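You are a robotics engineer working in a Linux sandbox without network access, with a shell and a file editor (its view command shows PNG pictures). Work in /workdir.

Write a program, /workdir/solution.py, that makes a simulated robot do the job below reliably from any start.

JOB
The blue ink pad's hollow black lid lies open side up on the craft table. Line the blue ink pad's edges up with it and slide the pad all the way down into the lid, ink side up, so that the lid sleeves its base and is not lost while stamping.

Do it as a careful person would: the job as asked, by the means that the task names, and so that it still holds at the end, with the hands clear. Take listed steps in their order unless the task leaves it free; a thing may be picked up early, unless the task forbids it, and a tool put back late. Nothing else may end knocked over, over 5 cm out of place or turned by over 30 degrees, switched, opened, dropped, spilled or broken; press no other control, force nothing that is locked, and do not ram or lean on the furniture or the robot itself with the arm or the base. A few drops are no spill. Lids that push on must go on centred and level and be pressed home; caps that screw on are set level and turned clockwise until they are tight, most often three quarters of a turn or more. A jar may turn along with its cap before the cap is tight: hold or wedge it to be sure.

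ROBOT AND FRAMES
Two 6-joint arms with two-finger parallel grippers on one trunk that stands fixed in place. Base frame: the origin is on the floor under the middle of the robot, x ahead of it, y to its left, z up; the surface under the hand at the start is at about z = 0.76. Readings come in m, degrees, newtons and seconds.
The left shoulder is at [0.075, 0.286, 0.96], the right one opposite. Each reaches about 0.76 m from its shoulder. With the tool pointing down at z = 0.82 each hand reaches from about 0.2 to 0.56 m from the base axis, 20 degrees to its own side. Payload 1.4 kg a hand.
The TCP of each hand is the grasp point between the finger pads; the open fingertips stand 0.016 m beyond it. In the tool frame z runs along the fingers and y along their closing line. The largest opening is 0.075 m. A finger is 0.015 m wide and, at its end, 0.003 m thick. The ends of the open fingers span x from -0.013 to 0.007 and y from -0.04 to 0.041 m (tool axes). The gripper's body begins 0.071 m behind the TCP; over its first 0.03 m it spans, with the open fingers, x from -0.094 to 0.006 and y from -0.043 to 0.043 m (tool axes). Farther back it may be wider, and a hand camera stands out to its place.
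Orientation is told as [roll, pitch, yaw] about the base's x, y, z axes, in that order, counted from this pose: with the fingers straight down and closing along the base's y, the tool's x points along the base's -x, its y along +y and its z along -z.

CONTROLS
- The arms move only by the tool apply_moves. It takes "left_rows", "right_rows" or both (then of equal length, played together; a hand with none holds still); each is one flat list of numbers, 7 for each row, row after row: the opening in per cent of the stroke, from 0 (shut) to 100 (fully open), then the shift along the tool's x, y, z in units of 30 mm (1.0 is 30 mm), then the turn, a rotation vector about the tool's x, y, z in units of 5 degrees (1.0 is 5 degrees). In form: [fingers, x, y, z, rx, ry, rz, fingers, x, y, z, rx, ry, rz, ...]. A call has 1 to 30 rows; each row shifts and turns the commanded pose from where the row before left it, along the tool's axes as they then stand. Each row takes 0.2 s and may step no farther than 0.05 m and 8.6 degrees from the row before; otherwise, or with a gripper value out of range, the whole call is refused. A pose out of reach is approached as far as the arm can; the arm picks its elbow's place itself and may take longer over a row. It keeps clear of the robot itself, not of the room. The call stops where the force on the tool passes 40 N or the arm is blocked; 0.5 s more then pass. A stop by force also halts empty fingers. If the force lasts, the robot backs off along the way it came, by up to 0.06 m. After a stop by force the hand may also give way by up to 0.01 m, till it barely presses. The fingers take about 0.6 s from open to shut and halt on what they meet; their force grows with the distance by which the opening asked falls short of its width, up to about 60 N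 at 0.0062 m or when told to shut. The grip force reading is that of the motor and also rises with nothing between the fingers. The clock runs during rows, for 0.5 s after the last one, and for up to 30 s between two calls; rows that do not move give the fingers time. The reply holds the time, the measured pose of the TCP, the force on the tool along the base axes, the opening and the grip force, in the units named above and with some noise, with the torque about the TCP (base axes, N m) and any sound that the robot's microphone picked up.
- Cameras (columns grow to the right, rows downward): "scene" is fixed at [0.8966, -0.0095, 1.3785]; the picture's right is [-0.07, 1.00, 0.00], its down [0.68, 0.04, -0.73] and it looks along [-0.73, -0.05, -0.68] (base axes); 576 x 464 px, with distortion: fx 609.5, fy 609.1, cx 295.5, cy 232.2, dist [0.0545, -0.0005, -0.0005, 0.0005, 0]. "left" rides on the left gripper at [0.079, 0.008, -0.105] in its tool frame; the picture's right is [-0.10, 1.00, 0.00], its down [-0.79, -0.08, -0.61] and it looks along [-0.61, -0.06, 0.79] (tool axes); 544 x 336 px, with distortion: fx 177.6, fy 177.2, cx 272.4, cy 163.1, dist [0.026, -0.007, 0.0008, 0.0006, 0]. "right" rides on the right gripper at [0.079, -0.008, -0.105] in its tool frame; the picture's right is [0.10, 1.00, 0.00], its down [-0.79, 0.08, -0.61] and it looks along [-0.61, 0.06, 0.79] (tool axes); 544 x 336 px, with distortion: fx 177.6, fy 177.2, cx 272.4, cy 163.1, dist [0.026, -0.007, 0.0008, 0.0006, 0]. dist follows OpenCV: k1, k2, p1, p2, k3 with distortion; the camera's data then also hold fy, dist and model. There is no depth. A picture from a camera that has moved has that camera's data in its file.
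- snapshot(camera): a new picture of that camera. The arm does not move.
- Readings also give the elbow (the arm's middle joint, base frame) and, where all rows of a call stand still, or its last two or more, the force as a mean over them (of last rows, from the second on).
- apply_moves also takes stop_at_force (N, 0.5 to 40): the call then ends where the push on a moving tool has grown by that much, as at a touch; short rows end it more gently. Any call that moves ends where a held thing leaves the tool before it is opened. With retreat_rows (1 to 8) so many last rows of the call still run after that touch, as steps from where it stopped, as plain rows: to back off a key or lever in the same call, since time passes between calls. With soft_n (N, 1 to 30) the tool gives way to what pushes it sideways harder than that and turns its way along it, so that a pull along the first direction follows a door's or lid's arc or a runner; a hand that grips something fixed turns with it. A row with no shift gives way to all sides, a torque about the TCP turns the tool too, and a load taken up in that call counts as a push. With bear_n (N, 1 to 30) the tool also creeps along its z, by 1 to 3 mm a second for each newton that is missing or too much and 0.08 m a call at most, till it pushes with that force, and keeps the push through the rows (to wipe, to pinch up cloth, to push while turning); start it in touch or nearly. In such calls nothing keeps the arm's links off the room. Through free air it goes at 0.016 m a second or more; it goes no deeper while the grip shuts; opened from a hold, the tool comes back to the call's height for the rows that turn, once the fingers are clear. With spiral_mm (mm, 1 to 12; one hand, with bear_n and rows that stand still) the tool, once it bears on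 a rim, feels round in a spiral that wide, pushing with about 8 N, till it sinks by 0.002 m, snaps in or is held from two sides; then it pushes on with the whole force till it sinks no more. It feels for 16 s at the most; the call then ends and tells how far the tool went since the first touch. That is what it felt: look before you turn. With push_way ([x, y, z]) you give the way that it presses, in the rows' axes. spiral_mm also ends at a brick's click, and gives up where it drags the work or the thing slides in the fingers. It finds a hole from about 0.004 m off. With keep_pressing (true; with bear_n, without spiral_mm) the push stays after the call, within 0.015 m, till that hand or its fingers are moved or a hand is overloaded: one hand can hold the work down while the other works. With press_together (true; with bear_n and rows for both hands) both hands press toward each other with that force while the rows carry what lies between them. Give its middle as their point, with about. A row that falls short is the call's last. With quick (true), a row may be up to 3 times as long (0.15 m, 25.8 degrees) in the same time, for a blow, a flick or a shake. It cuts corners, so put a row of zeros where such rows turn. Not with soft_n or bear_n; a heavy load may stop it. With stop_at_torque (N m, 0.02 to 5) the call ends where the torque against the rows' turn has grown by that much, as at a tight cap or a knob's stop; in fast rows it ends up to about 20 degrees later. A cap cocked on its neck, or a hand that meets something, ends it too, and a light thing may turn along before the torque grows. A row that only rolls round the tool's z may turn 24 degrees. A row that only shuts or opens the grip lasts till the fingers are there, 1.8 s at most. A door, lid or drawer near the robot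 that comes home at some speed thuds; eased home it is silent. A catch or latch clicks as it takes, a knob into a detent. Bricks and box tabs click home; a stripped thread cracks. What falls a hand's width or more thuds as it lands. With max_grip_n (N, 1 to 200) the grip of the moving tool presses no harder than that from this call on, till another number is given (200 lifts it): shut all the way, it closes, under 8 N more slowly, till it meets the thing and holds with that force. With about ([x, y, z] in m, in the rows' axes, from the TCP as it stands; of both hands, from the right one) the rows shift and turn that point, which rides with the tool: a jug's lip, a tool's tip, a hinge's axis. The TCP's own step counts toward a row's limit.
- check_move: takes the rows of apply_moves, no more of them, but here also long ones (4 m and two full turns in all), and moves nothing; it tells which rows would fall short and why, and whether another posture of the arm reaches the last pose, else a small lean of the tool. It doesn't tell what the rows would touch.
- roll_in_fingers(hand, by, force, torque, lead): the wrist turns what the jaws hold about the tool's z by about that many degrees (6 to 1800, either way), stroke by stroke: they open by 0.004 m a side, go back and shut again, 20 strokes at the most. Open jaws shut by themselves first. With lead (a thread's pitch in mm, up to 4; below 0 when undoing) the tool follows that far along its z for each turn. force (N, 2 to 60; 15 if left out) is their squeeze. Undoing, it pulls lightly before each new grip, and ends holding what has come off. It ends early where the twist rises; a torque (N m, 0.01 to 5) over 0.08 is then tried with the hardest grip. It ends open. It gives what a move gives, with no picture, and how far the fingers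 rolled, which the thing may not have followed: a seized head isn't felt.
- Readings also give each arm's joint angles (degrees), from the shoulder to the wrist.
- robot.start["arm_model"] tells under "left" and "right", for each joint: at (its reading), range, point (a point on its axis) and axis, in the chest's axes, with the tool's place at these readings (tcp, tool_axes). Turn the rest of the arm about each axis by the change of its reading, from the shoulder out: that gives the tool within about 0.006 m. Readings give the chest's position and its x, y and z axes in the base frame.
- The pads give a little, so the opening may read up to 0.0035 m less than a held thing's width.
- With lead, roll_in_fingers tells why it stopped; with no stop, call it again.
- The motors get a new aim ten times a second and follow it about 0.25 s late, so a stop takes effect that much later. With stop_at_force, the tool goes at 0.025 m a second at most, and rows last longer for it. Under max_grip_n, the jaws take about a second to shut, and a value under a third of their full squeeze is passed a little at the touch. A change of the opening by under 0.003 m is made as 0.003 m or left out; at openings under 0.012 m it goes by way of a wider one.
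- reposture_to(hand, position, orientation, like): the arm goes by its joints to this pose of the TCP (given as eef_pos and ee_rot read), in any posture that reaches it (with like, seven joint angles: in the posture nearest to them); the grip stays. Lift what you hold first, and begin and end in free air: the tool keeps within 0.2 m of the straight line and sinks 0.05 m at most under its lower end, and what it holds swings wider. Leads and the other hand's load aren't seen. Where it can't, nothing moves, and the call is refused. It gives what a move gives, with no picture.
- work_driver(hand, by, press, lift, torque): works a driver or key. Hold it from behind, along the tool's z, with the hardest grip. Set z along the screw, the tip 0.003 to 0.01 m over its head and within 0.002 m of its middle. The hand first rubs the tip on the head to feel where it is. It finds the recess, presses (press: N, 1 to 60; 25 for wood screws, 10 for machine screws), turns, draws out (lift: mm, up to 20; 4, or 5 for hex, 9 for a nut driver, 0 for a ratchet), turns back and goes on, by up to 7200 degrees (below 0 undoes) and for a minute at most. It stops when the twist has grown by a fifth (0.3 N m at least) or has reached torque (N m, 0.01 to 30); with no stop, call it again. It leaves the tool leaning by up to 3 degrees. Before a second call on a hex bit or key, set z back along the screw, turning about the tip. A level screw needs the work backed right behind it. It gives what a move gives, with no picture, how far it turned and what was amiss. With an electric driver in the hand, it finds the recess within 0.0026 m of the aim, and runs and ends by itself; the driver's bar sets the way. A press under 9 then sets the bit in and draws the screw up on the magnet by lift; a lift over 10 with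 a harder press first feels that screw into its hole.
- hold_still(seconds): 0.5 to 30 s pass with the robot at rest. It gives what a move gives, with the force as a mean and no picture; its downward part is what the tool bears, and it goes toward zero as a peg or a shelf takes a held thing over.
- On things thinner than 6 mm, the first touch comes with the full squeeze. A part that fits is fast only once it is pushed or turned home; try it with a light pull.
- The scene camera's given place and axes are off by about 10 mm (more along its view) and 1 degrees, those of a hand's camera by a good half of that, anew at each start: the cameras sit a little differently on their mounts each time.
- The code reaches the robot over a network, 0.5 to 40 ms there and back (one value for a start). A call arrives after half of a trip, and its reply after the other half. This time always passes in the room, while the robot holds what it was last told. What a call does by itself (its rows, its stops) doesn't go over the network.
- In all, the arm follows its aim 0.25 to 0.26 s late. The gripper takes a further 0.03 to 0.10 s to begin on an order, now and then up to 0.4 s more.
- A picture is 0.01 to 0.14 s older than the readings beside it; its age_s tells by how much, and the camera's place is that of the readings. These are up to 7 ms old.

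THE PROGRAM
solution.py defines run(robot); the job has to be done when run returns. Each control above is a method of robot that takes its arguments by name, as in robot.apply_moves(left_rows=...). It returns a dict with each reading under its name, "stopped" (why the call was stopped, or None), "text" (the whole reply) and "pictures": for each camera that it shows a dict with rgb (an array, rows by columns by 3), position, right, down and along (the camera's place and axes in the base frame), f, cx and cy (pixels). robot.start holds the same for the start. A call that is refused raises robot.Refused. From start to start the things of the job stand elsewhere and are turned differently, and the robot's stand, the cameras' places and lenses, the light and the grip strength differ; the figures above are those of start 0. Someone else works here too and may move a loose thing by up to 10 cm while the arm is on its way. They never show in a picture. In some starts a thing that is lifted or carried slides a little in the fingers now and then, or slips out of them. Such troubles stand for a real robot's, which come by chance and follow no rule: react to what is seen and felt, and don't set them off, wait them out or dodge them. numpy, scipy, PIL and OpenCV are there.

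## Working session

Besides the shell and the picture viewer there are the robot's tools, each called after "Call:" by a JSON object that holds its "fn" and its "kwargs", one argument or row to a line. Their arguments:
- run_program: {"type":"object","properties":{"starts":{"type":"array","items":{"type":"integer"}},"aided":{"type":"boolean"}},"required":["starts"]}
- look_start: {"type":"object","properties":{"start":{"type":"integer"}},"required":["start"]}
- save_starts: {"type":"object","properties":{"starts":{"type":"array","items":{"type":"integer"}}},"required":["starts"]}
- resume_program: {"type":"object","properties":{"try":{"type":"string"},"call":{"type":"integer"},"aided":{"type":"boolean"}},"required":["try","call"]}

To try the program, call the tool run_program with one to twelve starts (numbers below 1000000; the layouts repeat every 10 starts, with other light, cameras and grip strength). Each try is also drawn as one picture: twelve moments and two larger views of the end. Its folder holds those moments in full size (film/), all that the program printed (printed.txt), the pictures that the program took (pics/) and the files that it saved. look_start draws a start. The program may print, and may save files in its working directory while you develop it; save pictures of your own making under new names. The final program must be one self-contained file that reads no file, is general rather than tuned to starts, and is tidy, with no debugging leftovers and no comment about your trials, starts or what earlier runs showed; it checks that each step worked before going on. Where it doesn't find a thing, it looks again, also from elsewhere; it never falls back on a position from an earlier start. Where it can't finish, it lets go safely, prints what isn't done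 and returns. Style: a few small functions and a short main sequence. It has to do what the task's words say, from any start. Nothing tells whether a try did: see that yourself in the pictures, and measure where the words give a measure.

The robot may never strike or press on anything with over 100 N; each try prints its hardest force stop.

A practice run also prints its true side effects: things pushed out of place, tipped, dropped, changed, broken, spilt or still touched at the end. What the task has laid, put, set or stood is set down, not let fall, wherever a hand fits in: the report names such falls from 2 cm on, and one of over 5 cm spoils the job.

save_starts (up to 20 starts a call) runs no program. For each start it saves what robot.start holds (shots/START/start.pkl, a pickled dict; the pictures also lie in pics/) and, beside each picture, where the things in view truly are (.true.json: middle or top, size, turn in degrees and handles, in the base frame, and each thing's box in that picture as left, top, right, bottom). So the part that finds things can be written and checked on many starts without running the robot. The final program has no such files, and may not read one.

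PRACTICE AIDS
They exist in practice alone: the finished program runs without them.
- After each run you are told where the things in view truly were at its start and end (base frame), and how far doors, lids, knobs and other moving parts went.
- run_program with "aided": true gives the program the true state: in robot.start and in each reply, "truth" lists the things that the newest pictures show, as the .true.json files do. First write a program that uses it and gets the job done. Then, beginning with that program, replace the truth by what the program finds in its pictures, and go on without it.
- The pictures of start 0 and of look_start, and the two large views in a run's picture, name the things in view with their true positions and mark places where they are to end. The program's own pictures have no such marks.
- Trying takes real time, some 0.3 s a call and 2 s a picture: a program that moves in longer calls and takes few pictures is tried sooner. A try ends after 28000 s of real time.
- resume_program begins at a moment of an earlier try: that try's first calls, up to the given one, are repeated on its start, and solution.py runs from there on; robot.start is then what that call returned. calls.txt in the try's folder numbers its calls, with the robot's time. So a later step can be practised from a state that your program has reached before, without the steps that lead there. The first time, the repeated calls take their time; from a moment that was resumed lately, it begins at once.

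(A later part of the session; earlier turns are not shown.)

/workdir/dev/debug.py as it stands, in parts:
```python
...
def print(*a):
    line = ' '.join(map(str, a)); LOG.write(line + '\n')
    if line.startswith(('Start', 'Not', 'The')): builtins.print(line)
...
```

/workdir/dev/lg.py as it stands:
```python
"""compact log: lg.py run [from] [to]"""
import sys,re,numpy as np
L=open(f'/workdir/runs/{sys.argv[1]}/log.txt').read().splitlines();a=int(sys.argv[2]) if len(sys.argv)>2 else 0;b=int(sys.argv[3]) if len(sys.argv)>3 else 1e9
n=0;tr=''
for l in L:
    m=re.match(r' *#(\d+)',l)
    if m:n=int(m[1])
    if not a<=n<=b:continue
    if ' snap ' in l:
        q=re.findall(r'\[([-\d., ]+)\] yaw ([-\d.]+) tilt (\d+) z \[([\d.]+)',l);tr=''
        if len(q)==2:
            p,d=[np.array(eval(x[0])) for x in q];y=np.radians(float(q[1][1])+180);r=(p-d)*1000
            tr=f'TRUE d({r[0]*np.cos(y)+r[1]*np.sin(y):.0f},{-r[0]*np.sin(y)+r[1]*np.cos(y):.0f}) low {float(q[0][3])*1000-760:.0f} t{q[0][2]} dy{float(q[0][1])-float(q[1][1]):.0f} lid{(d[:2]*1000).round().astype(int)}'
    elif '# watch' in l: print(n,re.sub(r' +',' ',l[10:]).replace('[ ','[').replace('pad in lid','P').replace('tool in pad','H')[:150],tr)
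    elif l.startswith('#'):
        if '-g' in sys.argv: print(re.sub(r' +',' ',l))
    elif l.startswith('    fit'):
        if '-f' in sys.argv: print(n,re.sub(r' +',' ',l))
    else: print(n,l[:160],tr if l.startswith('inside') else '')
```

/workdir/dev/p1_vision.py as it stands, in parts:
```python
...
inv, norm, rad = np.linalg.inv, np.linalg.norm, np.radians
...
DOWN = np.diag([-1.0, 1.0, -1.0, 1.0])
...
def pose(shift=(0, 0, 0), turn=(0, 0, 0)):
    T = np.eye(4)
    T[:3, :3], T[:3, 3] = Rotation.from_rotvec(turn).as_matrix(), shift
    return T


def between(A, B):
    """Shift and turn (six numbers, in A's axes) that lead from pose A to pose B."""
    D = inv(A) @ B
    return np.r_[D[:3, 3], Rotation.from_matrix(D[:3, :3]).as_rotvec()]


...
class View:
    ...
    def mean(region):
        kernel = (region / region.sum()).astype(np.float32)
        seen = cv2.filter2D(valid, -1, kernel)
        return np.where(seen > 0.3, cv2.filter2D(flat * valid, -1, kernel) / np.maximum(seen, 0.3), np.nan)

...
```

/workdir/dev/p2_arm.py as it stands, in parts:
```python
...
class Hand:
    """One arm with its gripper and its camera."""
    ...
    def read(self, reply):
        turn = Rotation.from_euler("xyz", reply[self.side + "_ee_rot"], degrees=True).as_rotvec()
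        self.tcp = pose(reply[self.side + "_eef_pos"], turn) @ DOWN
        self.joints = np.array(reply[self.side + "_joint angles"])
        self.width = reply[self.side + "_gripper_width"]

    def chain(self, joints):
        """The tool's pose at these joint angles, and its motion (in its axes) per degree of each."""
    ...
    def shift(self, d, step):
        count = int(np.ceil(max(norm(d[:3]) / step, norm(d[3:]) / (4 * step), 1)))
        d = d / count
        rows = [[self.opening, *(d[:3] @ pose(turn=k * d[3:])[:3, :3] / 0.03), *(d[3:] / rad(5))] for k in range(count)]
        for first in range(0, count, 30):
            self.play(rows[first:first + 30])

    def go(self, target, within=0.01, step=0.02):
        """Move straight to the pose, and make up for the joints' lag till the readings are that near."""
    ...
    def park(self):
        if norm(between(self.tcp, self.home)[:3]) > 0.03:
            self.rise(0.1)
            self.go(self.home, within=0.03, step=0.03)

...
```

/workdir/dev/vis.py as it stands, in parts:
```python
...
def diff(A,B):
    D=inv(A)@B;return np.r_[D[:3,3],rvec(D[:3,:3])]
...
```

```bash
cd /workdir && python3 dev/lg.py 007_start23 | cut -c1-230 | head -70
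```

```text
3 choose right [420.2 -54.9 760. ] [ 0.   0.  45.1] [543.8  37.8 760. ] [ 0.   0.  74.9] -29.999999999999996 
7 inside False [-121.7   95.2    0. ] [  0.    0.  -29.8] t 13.5 TRUE d(-120,92) low 0 t0 dy-30 lid[530  50]
28 grip 0 0.067 25.7 
34 True gaps [5.4 -80.7] depth -10.6 lean 0.0 P [3.9 81.2 21.5] [-1. 0.1 -0.6] H [7.9 0.4 -21.5] [-0. -30.1 0. ] TRUE d(4,81) low 20 t1 dy-1 lid[530  50]
38 True gaps [3.9 -57.9] depth -8.6 lean 5.0 P [2.9 59.6 24.8] [-5.2 -2.9 0.3] H [8.1 0.3 -21.7] [-0.2 -30.2 0. ] TRUE d(3,60) low 19 t6 dy0 lid[530  50]
41 True gaps [2.8 -24.2] depth -9.1 lean 5.0 P [1.5 25.5 25.2] [-4.7 -3.1 -0.1] H [7.8 0.6 -21.6] [-0.2 -30.1 -0. ] TRUE d(2,25) low 19 t5 dy0 lid[530  50]
43 True gaps [2.9 -7.4] depth -4.8 lean 5.0 P [1.6 8.7 20.8] [-4.6 -3.1 -0. ] H [8.1 0.6 -21.1] [-0.2 -30.1 -0. ] TRUE d(2,9) low 15 t5 dy0 lid[530  50]
45 True gaps [3.6 4.4] depth -2.4 lean 5.0 P [2.4 -2.9 18.8] [-5.2 -3.1 0.2] H [8.1 0.5 -21.7] [-0.2 -30. -0.1] TRUE d(2,-3) low 13 t6 dy0 lid[530  50]
47 True gaps [2.9 3.9] depth -0.3 lean 5.0 P [1.7 -2.4 16.5] [-5. -3. 0.1] H [8.2 0.1 -21.7] [-0.2 -30.1 -0.1] TRUE d(1,-2) low 11 t6 dy0 lid[530  50]
49 True gaps [2.2 3.3] depth 3.9 lean 5.0 P [1.1 -1.8 11.8] [-4.8 -2.7 0.2] H [8.1 0.4 -21.7] [-0.1 -30. -0. ] TRUE d(1,-2) low 6 t5 dy0 lid[530  50]
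59 True gaps [3.9 2.4] depth 3.9 lean 5.0 P [3. -0.5 11.9] [-4.6 -2.9 0.7] H [8.3 0.6 -21.6] [-0. -30. -0.1] TRUE d(3,1) low 6 t5 dy1 lid[527  47]
68 True gaps [6. 1.5] depth 1.4 lean 5.0 P [4.9 -0.1 14.7] [-5. -3. 0.1] H [8.1 0.4 -21.8] [-0.1 -30. -0.1] TRUE d(5,0) low 9 t6 dy1 lid[522  47]
76 True gaps [4.7 0.6] depth 4.8 lean 5.0 P [3.4 0.8 11.4] [-4.9 -3.2 0.1] H [8.2 0.5 -21.5] [-0.2 -30.1 -0.1] TRUE d(4,2) low 5 t6 dy0 lid[521  48]
83 True gaps [4.1 0.5] depth 4.3 lean 5.0 P [2.8 0.8 11.8] [-4.9 -3. -0. ] H [8. 0.5 -21.6] [-0.1 -29.9 -0.1] TRUE d(3,2) low 6 t6 dy1 lid[517  45]
97 True gaps [2.8 4.7] depth 0.8 lean 5.0 P [1.5 -3.3 15.5] [-5.3 -3. 0. ] H [8. 0.2 -21.6] [-0.2 -30. -0. ] TRUE d(2,-3) low 9 t6 dy0 lid[513  41]
97 Starting over: the edges do not line up. 
103 grip 100 0.0751 0.0 
109 choose left [408.2 -41.7 760. ] [ 0.   0.  43.8] [512.8  40.3 760. ] [ 0.   0.  73.6] 0.0 
113 inside False [-108.1   77.1    0. ] [  0.   -0.  -29.8] t 106.3 TRUE d(-107,78) low 0 t0 dy-30 lid[513  41]
142 grip 0 0.0673 26.8 
147 True gaps [2.7 -83.6] depth -16.3 lean 0.0 P [1.1 84. 25.9] [0.4 0.7 -0.8] H [0.7 0.2 -20.8] [0.1 -0. -0. ] TRUE d(1,84) low 24 t1 dy-1 lid[513  41]
151 True gaps [4. -53.4] depth -11.7 lean 5.0 P [3. 55. 27.9] [-5.3 -2.8 0.4] H [0.5 -0.2 -20.8] [0. -0.1 -0. ] TRUE d(3,56) low 22 t6 dy0 lid[513  41]
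155 True gaps [0.8 -25.3] depth -6.2 lean 5.0 P [-0.6 26.4 22.3] [-4.7 -3.1 -0.2] H [0.6 0.2 -20.8] [-0. -0. -0.] TRUE d(-1,28) low 17 t5 dy0 lid[513  41]
158 True gaps [2.9 -5.8] depth -6.6 lean 5.0 P [1.6 7.1 22.7] [-5.1 -3. -0.1] H [0.5 -0. -21.1] [-0.1 -0.1 -0.1] TRUE d(1,9) low 17 t5 dy0 lid[513  41]
160 True gaps [2.2 2.9] depth -3.0 lean 5.0 P [1. -1.4 19.2] [-5.1 -3.1 0.1] H [0.2 0. -20.8] [-0.1 -0. 0. ] TRUE d(0,-1) low 13 t5 dy0 lid[513  41]
162 True gaps [3.9 3.2] depth -0.7 lean 5.0 P [2.7 -1.7 16.9] [-4.9 -3.1 0.1] H [0.7 -0.1 -21.1] [-0.1 -0. -0. ] TRUE d(2,-0) low 11 t5 dy0 lid[513  41]
169 True gaps [4.7 4.4] depth 4.1 lean 5.0 P [3.5 -2.9 12.1] [-5.1 -3. 0.2] H [0.4 0. -21. ] [-0.1 -0. -0. ] TRUE d(3,-1) low 6 t5 dy0 lid[513  41]
181 True gaps [5.4 1. ] depth 4.7 lean 5.0 P [4. 0.2 11.6] [-5.2 -3. -0.2] H [0.1 0.2 -21.2] [-0.2 -0.1 -0. ] TRUE d(3,1) low 6 t5 dy0 lid[510  43]
188 True gaps [0.5 3.2] depth 2.9 lean 5.0 P [-0.9 -2. 13.2] [-4.9 -3. -0.1] H [0.6 -0.1 -20.8] [-0.1 0. -0. ] TRUE d(-2,-1) low 7 t5 dy0 lid[506  44]
195 True gaps [0.6 0.3] depth 5.0 lean 5.0 P [-0.7 0.8 10.9] [-4.6 -3.1 -0.2] H [0.9 0.2 -21.1] [-0.1 0. -0. ] TRUE d(-1,2) low 5 t5 dy0 lid[504  44]
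198 True gaps [1.6 1. ] depth 2.8 lean 5.0 P [0.5 0.2 10.3] [-5.1 0.3 -0. ] H [0.4 0. -21.2] [-0.1 -0.1 -0. ] TRUE d(-0,1) low 6 t5 dy0 lid[501  40]
201 True gaps [1.8 0.7] depth 3.8 lean 5.0 P [0.8 0.6 9.5] [-5.1 0.1 0.1] H [0.5 0.1 -20.9] [-0.1 0. -0.1] TRUE d(-0,1) low 5 t5 dy1 lid[501  40]
207 True gaps [1.2 0.2] depth 3.3 lean 5.0 P [-0.2 0.6 10.1] [-5. 0. -0.5] H [0.6 0.2 -20.9] [-0.2 0. -0.1] TRUE d(-0,2) low 6 t5 dy-1 lid[499  36]
212 True gaps [0.4 0.3] depth 4.1 lean 5.0 P [-0.8 0.8 9.3] [-5.2 0. -0.1] H [0.6 0.1 -21.1] [-0.2 0. -0.1] TRUE d(-1,2) low 5 t5 dy0 lid[498  35]
221 Starting over: the lid is not to be seen. 
```

```bash
cd /workdir && python3 dev/lg.py 007_start21 | cut -c1-230 | head -70
```

```text
3 choose right [ 452.2 -152.4  760. ] [ 0.   0.  44.4] [573.5 -61.2 760. ] [ 0.   0.  74.8] -29.999999999999996 
7 inside False [-119.7   93.3    0. ] [ -0.   -0.  -30.4] t 12.7 TRUE d(-119,93) low 0 t0 dy-30 lid[566 -57]
27 grip 0 0.0669 28.8 
33 True gaps [1.2 -81.3] depth -12.4 lean 0.0 P [0.1 82.3 22.9] [-1.1 0.5 -0. ] H [8.5 -0.1 -19.8] [-0.2 -29.8 0.3] TRUE d(1,82) low 21 t1 dy0 lid[566 -57]
36 True gaps [4.2 -57. ] depth -10.4 lean 5.0 P [3.1 58.6 26.3] [-5. -2.8 0.3] H [8.2 -0.1 -20.1] [-0.3 -29.8 0.3] TRUE d(4,58) low 20 t5 dy1 lid[566 -57]
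39 True gaps [4.4 -23.8] depth -8.6 lean 5.0 P [3.1 25.2 24.8] [-5. -3.2 -0. ] H [8.6 0.2 -20.1] [-0.3 -29.8 0.3] TRUE d(3,26) low 19 t6 dy0 lid[566 -57]
41 True gaps [4.2 -4.8] depth -6.2 lean 5.0 P [2.9 6.1 22.5] [-5. -3.2 -0.1] H [8.3 -0. -19.8] [-0.4 -29.7 0.3] TRUE d(3,7) low 17 t6 dy0 lid[566 -57]
43 True gaps [3. 4.9] depth -2.7 lean 5.0 P [1.9 -3.4 18.8] [-5. -2.9 0.2] H [8.4 0.1 -19.9] [-0.3 -29.7 0.3] TRUE d(3,-2) low 13 t6 dy1 lid[566 -57]
46 True gaps [2.4 4.2] depth 0.4 lean 5.0 P [1.2 -2.7 15.6] [-4.9 -2.9 0.2] H [8.3 -0.1 -20.1] [-0.3 -29.7 0.3] TRUE d(1,-2) low 10 t5 dy1 lid[566 -57]
51 True gaps [2.6 4.1] depth 3.0 lean 5.0 P [1.4 -2.7 12.8] [-4.8 -2.7 0.1] H [8.6 0.2 -20.3] [-0.2 -29.8 0.4] TRUE d(2,-1) low 7 t5 dy1 lid[566 -57]
64 True gaps [3.1 3.3] depth 5.4 lean 5.0 P [2. -1.8 10.8] [-5.1 -3.1 0.2] H [8.7 -0. -20. ] [-0.3 -29.9 0.3] TRUE d(2,-1) low 5 t6 dy0 lid[561 -57]
72 True gaps [4.7 2.3] depth 5.0 lean 5.0 P [3.3 -1.3 11.2] [-5. -3. -0.4] H [8.5 0.2 -20.1] [-0.3 -29.9 0.4] TRUE d(3,-1) low 5 t6 dy0 lid[555 -56]
76 True gaps [2.9 0.3] depth 2.7 lean 5.0 P [1.6 1. 13.3] [-4.9 -2.9 -0.1] H [8.5 -0.1 -19.9] [-0.3 -29.9 0.3] TRUE d(2,1) low 8 t5 dy0 lid[553 -56]
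90 True gaps [0.5 2. ] depth 4.2 lean 5.0 P [-0.8 -0.8 11.8] [-5. -2.9 -0.1] H [8.1 0.1 -19.9] [-0.3 -29.9 0.2] TRUE d(-0,1) low 6 t6 dy0 lid[551 -56]
97 True gaps [1.1 0.8] depth 2.9 lean 5.0 P [-0. 0.6 13.1] [-4.8 -3.1 0.1] H [8.4 0.2 -19.9] [-0.3 -29.9 0.3] TRUE d(1,1) low 7 t5 dy0 lid[549 -57]
104 True gaps [0.8 1.1] depth 2.6 lean 5.0 P [-0.4 -0.1 10.6] [-4.8 0.1 -0.2] H [8.8 0.1 -20. ] [-0.2 -29.8 0.3] TRUE d(0,0) low 8 t5 dy0 lid[547 -57]
108 True gaps [0.8 1.4] depth 2.5 lean 2.4 P [-0.3 -0.3 9. ] [-2. 0.1 -0. ] H [8.6 -0.1 -20.1] [-0.2 -29.9 0.2] TRUE d(0,0) low 8 t2 dy0 lid[543 -55]
117 True gaps [-0.1 0.2] depth 2.6 lean 2.4 P [-1.3 0.8 8.2] [-1.7 0.6 -0.2] H [8.7 0.1 -19.9] [-0.2 -29.8 0.2] TRUE d(-0,2) low 7 t2 dy0 lid[540 -57]
120 True gaps [-0.3 0.1] depth 3.0 lean 0.0 P [-1.4 0.9 7.6] [-0.3 -0. -0.1] H [8.5 0. -20.1] [-0.3 -29.8 0.2] TRUE d(-1,1) low 7 t0 dy0 lid[540 -56]
122 True gaps [-0.2 0.1] depth 3.0 lean 0.0 P [-1.4 0.9 7.6] [-0.2 -0.1 -0.1] H [8.7 -0.1 -19.8] [-0.3 -29.9 0.2] TRUE d(-1,1) low 7 t0 dy0 lid[541 -55]
122 inside True [-1.4  0.9  7.6] [-0.2 -0.1 -0.1] t 94.0 TRUE d(-1,1) low 7 t0 dy0 lid[541 -55]
122 grip 100 0.0749 0.1 
126 choose right [544.8 -50.4 760. ] [ 0.   0.  76.8] [542.3 -49.8 760. ] [ 0.   0.  76.6] -20.0 
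129 inside True [-0.7 -0.   2.1] [ 0.2 -0.1  0.2] t 103.0 TRUE d(-1,1) low 1 t0 dy0 lid[542 -55]
131 The pad is seated in its lid. 
```

```bash
cd /workdir && cat > dev/fr2.py <<'E'
import pickle,numpy as np
exec(open('dev/p1_vision.py').read());exec(open('dev/p2_arm.py').read())
np.set_printoptions(suppress=True,linewidth=220,precision=2)
D=pickle.load(open('runs/008_start20/fr.pkl','rb'))
side,m,ch,rec=D[0]
C=np.array([r[0] for r in rec]);M=np.array([r[1] for r in rec])
for k in range(0,50):
    print(k,'cmd',(C[k]-C[0])[[0,1,3,4,5,6]],'meas',(M[k]-M[0])[[0,1,3,4,5,6]],'off',(C[k]-M[k])[[0,1,3,4,5,6]])
print(m)
E
python3 dev/fr2.py; head -30 runs/008_start20/calls.txt | cut -c1-250
```

```text
0 cmd [0. 0. 0. 0. 0. 0.] meas [0. 0. 0. 0. 0. 0.] off [-0.1  -0.3   0.11 -0.21 -0.1   0.1 ]
1 cmd [ 0.8  0.2 -0.2 -0.1  0.   0.2] meas [ 0.7  0.1 -0.1 -0.4  0.   0.3] off [ 0.   -0.2   0.01  0.09 -0.1   0.  ]
2 cmd [ 1.3  1.  -0.3 -0.9 -1.2  0.2] meas [ 1.2  1.2 -0.9 -0.7 -0.7  0.5] off [ 0.   -0.5   0.71 -0.41 -0.6  -0.2 ]
3 cmd [ 1.3   1.8  -0.6   0.91 -1.4  -1.58] meas [ 1.3  2.4 -0.7  0.2 -0.9 -1.1] off [-0.1  -0.9   0.21  0.49 -0.6  -0.38]
4 cmd [ 1.4   0.68 -1.4   1.11 -1.7  -1.58] meas [ 1.4  2.1 -2.6  1.6 -1.1 -1.1] off [-0.1  -1.72  1.31 -0.71 -0.7  -0.38]
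5 cmd [ 0.07  0.38 -0.56  1.61 -2.5  -0.24] meas [ 0.4  1.9 -0.9  1.2 -2.1 -0.2] off [-0.43 -1.82  0.44  0.19 -0.5   0.06]
6 cmd [-0.43  0.18 -0.56  1.71 -2.7  -0.24] meas [ 0.   1.8 -1.8  2.  -2.  -0.1] off [-0.53 -1.92  1.34 -0.51 -0.8  -0.04]
7 cmd [-0.93  1.09 -0.06  2.01 -1.65  0.06] meas [-0.6  1.9 -1.4  2.3 -1.6  0.1] off [-0.43 -1.11  1.44 -0.51 -0.15  0.06]
8 cmd [-1.03  1.29  0.74  2.51 -0.85  0.56] meas [-0.7  2.1 -1.3  2.9 -1.1  0.6] off [-0.43 -1.11  2.14 -0.61  0.15  0.06]
9 cmd [-1.83  1.49  1.54  2.81 -0.35  1.06] meas [-1.4  2.2  0.5  3.  -0.5  1.3] off [-0.53 -1.01  1.14 -0.41  0.05 -0.14]
10 cmd [-0.38  1.99  1.54  1.72 -0.05  1.36] meas [-0.5  2.4  0.7  1.8 -0.2  1.6] off [ 0.02 -0.71  0.94 -0.29  0.05 -0.14]
11 cmd [-0.89  2.79  1.54  1.72  0.15  1.86] meas [-0.8  3.5  0.4  1.7  0.   1.9] off [-0.19 -1.01  1.24 -0.19  0.05  0.06]
12 cmd [-0.89  3.29  1.84  0.92  0.25  2.16] meas [-0.7  3.9  1.1  0.8  0.2  2.2] off [-0.29 -0.91  0.84 -0.09 -0.05  0.06]
13 cmd [-0.99  3.49  2.14  0.62  0.75  0.94] meas [-0.8  4.   0.7  1.   0.7  1.7] off [-0.29 -0.81  1.54 -0.59 -0.05 -0.66]
14 cmd [-1.29  3.99  1.75  0.32  0.85  0.64] meas [-0.9  4.6  0.4  1.1  0.7  1.5] off [-0.49 -0.91  1.46 -0.99  0.05 -0.76]
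15 cmd [-1.49  3.99  1.55  0.22  0.53  0.64] meas [-1.1  4.6  0.3  0.7  0.6  1.4] off [-0.49 -0.91  1.36 -0.69 -0.17 -0.66]
16 cmd [-0.16  2.08  1.25  0.02 -0.27  0.64] meas [-0.2  4.2  0.7  0.1  0.2  1.4] off [-0.06 -2.42  0.66 -0.29 -0.57 -0.66]
17 cmd [ 0.34  1.28  1.05 -0.78 -0.47  0.14] meas [ 0.3  3.3  0.2 -0.4  0.   0.8] off [-0.06 -2.32  0.96 -0.59 -0.57 -0.56]
18 cmd [-1.28  1.28  0.55  0.84  0.58  0.14] meas [-1.   2.7  0.5  0.3  0.5  0.5] off [-0.38 -1.72  0.16  0.33 -0.02 -0.26]
19 cmd [-1.58  2.74  0.25  1.14  0.68  1.91] meas [-1.4  2.8  0.2  1.1  0.7  2. ] off [-0.28 -0.36  0.16 -0.17 -0.12  0.01]
20 cmd [-1.    2.05 -0.25  1.14  0.98  0.72] meas [-1.1  2.7  0.1  0.7  0.8  1.5] off [-0.   -0.95 -0.24  0.23  0.08 -0.68]
21 cmd [-0.5   1.25 -0.55  1.44  1.48  0.62] meas [-0.5  2.6 -0.4  1.3  1.5  1.3] off [-0.1  -1.65 -0.04 -0.07 -0.12 -0.58]
22 cmd [-0.5   1.15 -1.05  1.94 -0.09  0.12] meas [-0.4  2.4 -1.9  2.2  0.4  0.7] off [-0.2  -1.55  0.96 -0.47 -0.59 -0.48]
23 cmd [-0.5   0.85 -0.4   2.44 -0.19 -0.68] meas [-0.6  2.4 -1.5  2.8  0.2  0. ] off [-0.   -1.85  1.21 -0.57 -0.49 -0.58]
24 cmd [-0.2   0.85 -0.2   2.54 -0.29 -0.78] meas [-0.3  2.1 -1.1  2.8  0.1 -0.1] off [-0.   -1.55  1.01 -0.47 -0.49 -0.58]
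25 cmd [-0.75  0.75  0.3   3.34 -0.79 -0.88] meas [-0.5  1.9 -0.1  3.1 -0.4 -0.2] off [-0.35 -1.45  0.51  0.03 -0.49 -0.58]
26 cmd [-0.85  0.65  1.1   1.5  -0.89 -0.88] meas [-0.6  1.9  0.   1.6 -0.6 -0.3] off [-0.35 -1.55  1.21 -0.31 -0.39 -0.48]
27 cmd [-1.05  0.15  1.6   1.   -1.09 -1.68] meas [-0.6  1.9  0.3  1.3 -0.6 -0.7] off [-0.55 -2.05  1.41 -0.51 -0.59 -0.88]
28 cmd [-1.05  1.26 -0.08  0.8  -1.59 -1.28] meas [-0.7  1.9 -1.   1.2 -0.9 -0.7] off [-0.45 -0.94  1.03 -0.61 -0.79 -0.48]
29 cmd [-0.7   2.06 -0.18  0.   -1.69 -1.18] meas [-0.5  2.3 -1.3  0.9 -0.9 -0.6] off [-0.3  -0.54  1.23 -1.11 -0.89 -0.48]
30 cmd [-0.5   0.22  0.38 -0.3  -2.49 -0.98] meas [-0.4  2.2 -1.3  0.7 -1.9 -0.6] off [-0.2  -2.28  1.79 -1.21 -0.69 -0.28]
31 cmd [-0.5   1.91  0.88 -0.3  -0.53 -0.88] meas [-0.4  2.4  0.5 -0.1 -0.7 -0.6] off [-0.2  -0.79  0.49 -0.41  0.07 -0.18]
32 cmd [ 0.3   0.06  1.68 -0.6  -0.53 -0.08] meas [ 0.3  2.2  0.4 -0.2 -0.6 -0.1] off [-0.1  -2.44  1.39 -0.61 -0.03  0.12]
33 cmd [ 0.8  -0.04  1.98  0.54 -0.23 -0.08] meas [ 0.8  1.6  1.4  0.3 -0.3  0.2] off [-0.1  -1.94  0.69  0.03 -0.03 -0.18]
34 cmd [-1.01 -0.54  1.98  1.34 -0.23  0.42] meas [-0.7  1.3  1.5  1.3 -0.2  0.5] off [-0.41 -2.14  0.59 -0.17 -0.13  0.02]
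35 cmd [ 0.76 -0.54  2.08 -0.14  0.07  0.52] meas [0.7 1.  1.3 0.  0.  0.8] off [-0.04 -1.84  0.89 -0.35 -0.03 -0.18]
36 cmd [ 0.86 -1.04  2.08 -0.24 -1.09  0.72] meas [ 0.9  0.6  1.3  0.  -0.4  0.9] off [-0.14 -1.94  0.89 -0.45 -0.79 -0.08]
37 cmd [ 1.16 -1.84  2.58 -0.44 -1.89  1.02] meas [ 1.1  0.2  1.3 -0.2 -1.2  1.1] off [-0.04 -2.34  1.39 -0.45 -0.79  0.02]
38 cmd [ 1.36 -1.44  3.38  1.05 -2.19  1.52] meas [ 1.3  0.2  2.6  0.7 -1.7  1.7] off [-0.04 -1.94  0.89  0.13 -0.59 -0.08]
39 cmd [ 2.16 -0.64  1.67  1.15 -1.53  0.93] meas [ 2.2  0.2  1.7  1.1 -1.3  1.4] off [-0.14 -1.14  0.08 -0.17 -0.33 -0.37]
40 cmd [ 0.55 -0.64  1.37  1.65 -1.23  0.83] meas [ 0.8  0.2  1.4  1.  -1.3  1.2] off [-0.35 -1.14  0.08  0.43 -0.03 -0.27]
41 cmd [ 0.25  0.16  2.77 -0.34 -0.43  0.33] meas [ 0.5  0.3  3.1 -0.9 -0.5  1.1] off [-0.35 -0.44 -0.23  0.35 -0.03 -0.67]
42 cmd [0.25 0.16 2.87 1.19 0.07 1.81] meas [0.4 0.3 3.  0.9 0.1 1.9] off [-0.25 -0.44 -0.03  0.08 -0.13  0.01]
43 cmd [0.94 0.16 2.97 1.39 0.87 2.31] meas [0.8 0.3 3.  0.9 0.7 2.2] off [ 0.04 -0.44  0.07  0.28  0.07  0.21]
44 cmd [1.14 0.36 3.77 0.2  1.37 3.11] meas [1.1 0.5 2.9 0.6 1.3 2.9] off [-0.06 -0.44  0.97 -0.61 -0.03  0.31]
45 cmd [ 1.44  1.16  3.77 -0.1   1.57  1.94] meas [1.4 1.7 2.7 0.3 1.5 2.5] off [-0.06 -0.84  1.17 -0.61 -0.03 -0.46]
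46 cmd [ 1.94  1.66  4.27 -0.9  -0.16  1.94] meas [ 1.9  1.9  3.3 -0.7  0.3  2.5] off [-0.06 -0.54  1.07 -0.41 -0.56 -0.46]
47 cmd [ 1.94 -0.12  2.39  0.66 -0.66  1.94] meas [ 2.   1.6  1.9  0.7 -0.1  2.5] off [-0.16 -2.02  0.6  -0.26 -0.66 -0.46]
48 cmd [ 1.1   0.66  4.38  0.76 -0.66  1.84] meas [ 1.6  1.8  3.4  0.8 -0.4  2.5] off [-0.6  -1.44  1.08 -0.26 -0.36 -0.56]
49 cmd [ 1.    0.86  3.63  1.56 -1.46  1.84] meas [ 1.3  1.8  3.1  1.6 -1.2  2.5] off [-0.4  -1.24  0.64 -0.26 -0.36 -0.56]
{'at': array([33.23, 19.56,  0.  , 85.57, 74.59, 90.39, 33.21]), 'range': array([[-148.,  173.],
       [ -88.,  118.],
       [   0.,    0.],
       [   2.,  175.],
       [ -88.,   88.],
       [   2.,  178.],
       [-118.,  118.]]), 'point': array([[ 0.06,  0.3 , -0.04],
       [ 0.08,  0.29,  0.  ],
       [ 0.08,  0.29,  0.  ],
       [ 0.15,  0.24,  0.25],
       [ 0.36,  0.1 ,  0.24],
       [ 0.39,  0.08,  0.17],
       [ 0.36,  0.1 ,  0.13]]), 'axis': array([[ 0.  ,  0.  , -1.  ],
       [ 0.55,  0.84,  0.  ],
       [ 0.  ,  0.  ,  0.  ],
       [ 0.55,  0.84,  0.  ],
       [ 0.55,  0.84,  0.  ],
       [ 0.84, -0.55,  0.  ],
       [-0.01, -0.  ,  1.  ]]), 'slides': array([0., 0., 0., 0., 0., 0., 0.]), 'tcp': array([0.32, 0.1 , 0.  ]), 'tool_axes': array([[-1.  ,  0.  , -0.01],
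       [ 0.  ,  1.  ,  0.  ],
       [ 0.01,  0.  , -1.  ]])}
1 2.7 s apply_moves
2 4.9 s apply_moves
3 9.8 s apply_moves
4 10.6 s apply_moves
5 11.3 s apply_moves
6 12.1 s apply_moves
7 12.8 s apply_moves
8 13.6 s apply_moves
9 14.3 s apply_moves
10 15.0 s apply_moves
11 15.8 s apply_moves
12 16.7 s apply_moves
13 17.5 s apply_moves
14 18.2 s apply_moves
15 19.0 s apply_moves
16 19.7 s apply_moves
17 20.4 s apply_moves
18 21.2 s apply_moves
19 21.9 s apply_moves
20 22.7 s apply_moves
21 23.4 s apply_moves
22 24.4 s apply_moves
23 25.1 s apply_moves
24 25.9 s apply_moves
25 26.6 s apply_moves
26 27.3 s apply_moves
27 28.1 s apply_moves
28 28.8 s apply_moves
29 29.7 s apply_moves
30 30.4 s apply_moves
```

```bash
cd /workdir && cat > dev/fr2.py <<'E'
import pickle,numpy as np
exec(open('dev/p1_vision.py').read());exec(open('dev/p2_arm.py').read())
np.set_printoptions(suppress=True,linewidth=220,precision=2)
J=[0,1,3,4,5,6]
ims=[]
for s in (20,23,32):
  for side,m,ch,rec in pickle.load(open(f'runs/008_start{s}/fr.pkl','rb')):
    C=np.array([r[0] for r in rec])[:,J];M=np.array([r[1] for r in rec])[:,J]
    off=C-M;off-=off.mean(0)
    print(s,side,'sd off',off.std(0),'corr sh/el/wr',np.corrcoef(off[:,1:4].T)[[0,0,1],[1,2,2]], 'sum sd',off[:,1:4].sum(1).std())
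    dC=np.diff(C,axis=0)
    X=np.c_[off[:-1],dC,np.ones(len(dC))]
    for j in (1,2,3):
        w=np.linalg.lstsq(X,off[1:,j],rcond=None)[0];print('   ',j,w[:6],w[6:12],'res',(X@w-off[1:,j]).std().round(2))
    im=np.full((260,1400,3),255,np.uint8)
    for j,c in ((1,(0,0,255)),(2,(0,160,0)),(3,(255,0,0))):
        cv2.polylines(im,[np.c_[np.arange(130)*10+20,130-off[:,j]*60].astype(np.int32)],False,c,1,cv2.LINE_AA)
    ims.append(im)
cv2.imwrite('v.png',np.vstack(ims[:4]))
E
python3 dev/fr2.py
```

```text
20 left sd off [0.19 0.65 0.59 0.41 0.29 0.27] corr sh/el/wr [-0.36  0.16 -0.84] sum sd 0.5788279476196702
    1 [-0.17  0.53 -0.15 -0.08  0.1   0.02] [ 0.    0.67 -0.06  0.   -0.03 -0.01] res 0.21
    2 [ 0.24  0.01  0.57  0.2  -0.17 -0.13] [ 0.04 -0.13  0.15 -0.25  0.11  0.05] res 0.48
    3 [-0.33 -0.04 -0.25  0.06  0.06  0.14] [-0.07  0.05  0.05  0.28 -0.07 -0.04] res 0.33
20 right sd off [0.2  0.68 0.46 0.4  0.25 0.32] corr sh/el/wr [-0.24  0.21 -0.79] sum sd 0.7142952581113039
    1 [-0.06  0.7  -0.02 -0.12  0.01  0.06] [ 0.03  0.72  0.09  0.03 -0.    0.  ] res 0.2
    2 [ 0.07 -0.05  0.44  0.2  -0.05  0.  ] [ 0.01 -0.03  0.07 -0.06  0.01 -0.02] res 0.42
    3 [-0.26  0.04 -0.19 -0.06  0.01  0.1 ] [0.05 0.01 0.1  0.24 0.01 0.02] res 0.34
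23 left sd off [0.22 0.71 0.69 0.43 0.32 0.27] corr sh/el/wr [-0.45  0.41 -0.89] sum sd 0.6637674334686005
    1 [-0.19  0.66 -0.18 -0.23  0.14  0.08] [ 0.    0.67 -0.07 -0.02 -0.04  0.02] res 0.22
    2 [ 0.05 -0.08  0.38 -0.11 -0.26 -0.41] [-0.02 -0.1   0.14  0.03  0.01  0.12] res 0.58
    3 [-0.13  0.03 -0.02  0.35  0.16  0.15] [-0.02  0.07 -0.03  0.07 -0.01 -0.07] res 0.38
23 right sd off [0.24 0.62 0.71 0.5  0.32 0.3 ] corr sh/el/wr [-0.23  0.18 -0.89] sum sd 0.6493044891585834
    1 [-0.04  0.59 -0.03 -0.01  0.03  0.11] [0.06 0.65 0.07 0.06 0.   0.04] res 0.25
    2 [ 0.05  0.09  0.53 -0.04 -0.07 -0.08] [-0.11  0.05 -0.07 -0.2  -0.08 -0.04] res 0.56
    3 [-0.12 -0.09 -0.14  0.29  0.06  0.04] [ 0.03 -0.03  0.12  0.24  0.    0.  ] res 0.39
32 left sd off [0.21 0.74 0.77 0.52 0.3  0.29] corr sh/el/wr [-0.5   0.46 -0.93] sum sd 0.6765525321541589
    1 [-0.12  0.66 -0.1   0.   -0.07  0.12] [-0.01  0.7  -0.01 -0.01  0.02 -0.01] res 0.19
    2 [ 0.33 -0.15  0.63  0.06  0.23 -0.41] [-0.04 -0.13  0.1  -0.14  0.02  0.06] res 0.54
    3 [-0.34  0.12 -0.3   0.08 -0.16  0.22] [ 0.04  0.05  0.    0.23 -0.    0.01] res 0.37
32 right sd off [0.26 0.6  0.5  0.39 0.27 0.25] corr sh/el/wr [-0.17  0.1  -0.83] sum sd 0.6187513415289391
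    1 [ 0.07  0.66  0.01  0.02 -0.07 -0.09] [ 0.01  0.68  0.04 -0.05 -0.01  0.01] res 0.18
    2 [ 0.11  0.02  0.24 -0.28 -0.13  0.03] [ 0.   -0.04  0.1  -0.1  -0.03  0.01] res 0.44
    3 [-0.06  0.03 -0.    0.35  0.18 -0.11] [ 0.    0.02  0.07  0.17  0.03 -0.04] res 0.33
```

```bash
cd /workdir && cat > dev/exp2.py <<'E'


def run(robot):
    np.set_printoptions(suppress=True, linewidth=200, precision=2)
    hands = [Hand(robot, s) for s in ('left', 'right')]
    for h in hands: h.park()
    h = hands[0]; J = [0, 1, 3, 4, 5, 6]
    h.go(pose([0.52, 0.07, 0.83], [0, 0, rad(75)]) @ DOWN, 0.003)
    q0 = h.joints.copy(); q = q0.copy(); T0 = h.tcp.copy()
    def rep(tag):
        a = (h.joints - q0)[J]; p = between(T0, h.tcp)[:3] * 1000
        h.read(robot.hold_still(seconds=0.5))
        print(tag, (q - q0)[J], a, p, 'then', (h.joints - q0)[J] - a)
    for k in range(4):
        h.shift(np.zeros(6), 0.05); rep('zero')
    for j in (0, 3, 4, 1):
        for sg in [1] * 8 + [-1] * 12 + [1] * 4:
            dq = np.zeros(7); dq[j] = 0.3 * sg
            d = between(h.chain(q)[0], h.chain(q + dq)[0]); q = q + dq
            h.shift(d, 0.05); rep(f'j{j}')
    for ax in (1, 2):
        for sg in [1] * 10 + [-1] * 14 + [1] * 4:
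            d = np.zeros(6); d[ax] = 0.001 * sg
            q = q + np.linalg.lstsq(h.chain(q)[1], d, rcond=1e-6)[0]
            h.shift(d, 0.05); rep(f'ax{ax}')
E
cat dev/p1_vision.py dev/p2_arm.py dev/exp2.py > solution.py
```

```text
(no output)
```

Call:
{"fn": "run_program", "kwargs": {
  "starts": [20],
  "aided": true
}}

```text
start 20: the program ran to its end; ended at 290 s after 316 calls; force stops 0; side effects: none; picture: runs/009_start20/film.png
truly, at the start (base frame, m): ink pad middle [0.41, -0.113, 0.767], turned -135.0 degrees; ink pad lid middle [0.53, -0.021, 0.765], turned -105.0 degrees; fine paint brush middle [0.492, -0.388, 0.763], turned -41.0 degrees; thin paint brush middle [0.5, -0.408, 0.764], turned -38.0 degrees; medium paint brush middle [0.52, -0.401, 0.765], turned -45.0 degrees; thick paint brush middle [0.494, -0.427, 0.766], turned -30.0 degrees; narrow brush towel middle [0.523, -0.412, 0.76], its own corners [[0.468, -0.304, 0.76], [0.413, -0.362, 0.76], [0.578, -0.52, 0.762], [0.633, -0.463, 0.761]], 100% lying open; practice card middle [0.601, -0.262, 0.76], turned -131.0 degrees; bottom-edge tape strip middle [0.36, -0.53, 0.764], turned -121.0 degrees
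truly, at the end (base frame, m): ink pad middle [0.41, -0.113, 0.767], turned -135.0 degrees; ink pad lid middle [0.617, -0.001, 0.765], turned -105.0 degrees; bottom-edge tape strip middle [0.36, -0.53, 0.764], turned -121.0 degrees; flat greeting card middle [0.686, -0.148, 0.76], turned -138.0 degrees; white wax crayon middle [0.418, -0.552, 0.768], turned 48.0 degrees; left-edge tape strip middle [0.449, -0.521, 0.764], turned 149.0 degrees; fine paint brush middle [0.492, -0.388, 0.763], turned -41.0 degrees; large craft mat middle [0.41, -0.57, 0.761], turned -133.0 degrees; watercolour card middle [0.419, -0.566, 0.764], turned -121.0 degrees; small craft mat middle [0.421, -0.568, 0.762], turned -121.0 degrees; thick paint brush middle [0.494, -0.427, 0.766], turned -30.0 degrees; thin paint brush middle [0.5, -0.408, 0.764], turned -38.0 degrees; crimson paint pan middle [0.24, -0.641, 0.766], turned -146.0 degrees; right-edge tape strip middle [0.392, -0.614, 0.764], turned 149.0 degrees; medium paint brush middle [0.52, -0.401, 0.765], turned -45.0 degrees; mixing flap middle [0.174, -0.629, 0.771], turned to 180.0 degrees (shut 0.0, open 180.0)
truly, parts that move: mixing flap turns from 0 (shut) to 180 (open) degrees: 180 at the start, 180 to 180 on the way, 180 at the end
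0.3  2.3 -0.6 -0.4  0.4  0.5] [ 0.83  1.52 17.5 ] then [0. 0. 0. 0. 0. 0.]
ax2 [ 0.    0.05  1.96 -2.02 -0.    0.  ] [ 0.3  2.2  0.4 -1.   0.4  0.5] [ 0.49  3.05 20.8 ] then [ 0.  -0.1  0.  -0.1  0.   0. ]
ax2 [ 0.01  0.08  2.13 -2.22 -0.    0.01] [ 0.3  2.1  0.5 -1.3  0.4  0.5] [ 0.65  2.49 21.2 ] then [0.  0.  0.1 0.  0.  0. ]
ax2 [ 0.    0.05  1.96 -2.02 -0.    0.  ] [ 0.3  2.1  0.6 -1.3  0.4  0.5] [ 0.66  2.9  21.2 ] then [0. 0. 0. 0. 0. 0.]
ax2 [ 0.    0.02  1.79 -1.82 -0.    0.  ] [ 0.3  2.1  0.1 -0.9  0.4  0.5] [ 0.53  2.   19.1 ] then [0. 0. 0. 0. 0. 0.]
ax2 [ 0.   -0.    1.62 -1.62 -0.    0.  ] [ 0.3  2.1  0.1 -0.9  0.4  0.5] [ 0.7   1.86 18.8 ] then [0. 0. 0. 0. 0. 0.]
ax2 [ 0.   -0.03  1.44 -1.41 -0.    0.  ] [ 0.3  2.1 -0.1 -0.7  0.4  0.5] [ 0.81  1.83 17.6 ] then [0. 0. 0. 0. 0. 0.]
ax2 [ 0.   -0.06  1.26 -1.21 -0.    0.  ] [ 0.3  2.  -0.8 -0.2  0.4  0.5] [ 0.88  0.88 14.4 ] then [0. 0. 0. 0. 0. 0.]
ax2 [ 0.   -0.08  1.08 -1.   -0.    0.  ] [ 0.3  2.  -0.8 -0.2  0.4  0.5] [ 0.93  0.67 14.11] then [0. 0. 0. 0. 0. 0.]
ax2 [ 0.  -0.1  0.9 -0.8 -0.   0. ] [ 0.4  2.  -0.9  0.   0.4  0.5] [ 1.3   0.88 13.61] then [ 0.   0.  -0.1  0.   0.   0. ]
ax2 [ 0.   -0.12  0.71 -0.59 -0.    0.  ] [ 0.4  2.  -1.3  0.3  0.4  0.5] [ 1.79  0.75 11.41] then [-0.1  0.  -0.1  0.1  0.   0. ]
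ax2 [-0.   -0.14  0.52 -0.38 -0.   -0.  ] [ 0.3  2.  -1.4  0.4  0.4  0.5] [ 0.87  0.79 11.6 ] then [0. 0. 0. 0. 0. 0.]
ax2 [-0.   -0.16  0.33 -0.17 -0.   -0.  ] [ 0.3  2.  -1.4  0.6  0.4  0.5] [ 0.56  1.18 11.4 ] then [ 0.   0.   0.  -0.1  0.   0. ]
ax2 [-0.   -0.18  0.13  0.04 -0.   -0.  ] [ 0.3  1.9 -1.4  0.7  0.4  0.5] [ 0.89  2.02 11.2 ] then [0. 0. 0. 0. 0. 0.]
ax2 [-0.   -0.19 -0.07  0.26 -0.   -0.  ] [ 0.3  1.9 -1.4  0.7  0.4  0.5] [ 0.96  1.9  11.11] then [0. 0. 0. 0. 0. 0.]
ax2 [-0.   -0.2  -0.27  0.47 -0.   -0.  ] [ 0.3  1.9 -1.7  1.1  0.4  0.5] [0.85 1.83 9.5 ] then [0. 0. 0. 0. 0. 0.]
ax2 [-0.   -0.22 -0.47  0.69 -0.   -0.  ] [ 0.2  1.9 -2.2  1.5  0.4  0.5] [0.05 1.11 6.8 ] then [0.1 0.  0.  0.  0.  0. ]
ax2 [-0.   -0.21 -0.27  0.47 -0.   -0.  ] [ 0.3  1.9 -2.1  1.3  0.4  0.5] [0.53 0.99 7.6 ] then [0.  0.  0.1 0.  0.  0. ]
ax2 [-0.   -0.19 -0.06  0.26 -0.   -0.  ] [ 0.3  1.9 -1.9  1.2  0.4  0.5] [0.39 1.23 8.2 ] then [0. 0. 0. 0. 0. 0.]
ax2 [-0.   -0.18  0.14  0.04 -0.   -0.  ] [ 0.3  1.9 -1.7  1.1  0.4  0.5] [0.12 1.82 9.3 ] then [0. 0. 0. 0. 0. 0.]
ax2 [-0.   -0.17  0.34 -0.17 -0.   -0.  ] [ 0.3  1.9 -1.5  0.9  0.4  0.5] [ 0.77  1.95 10.6 ] then [0. 0. 0. 0. 0. 0.]
```

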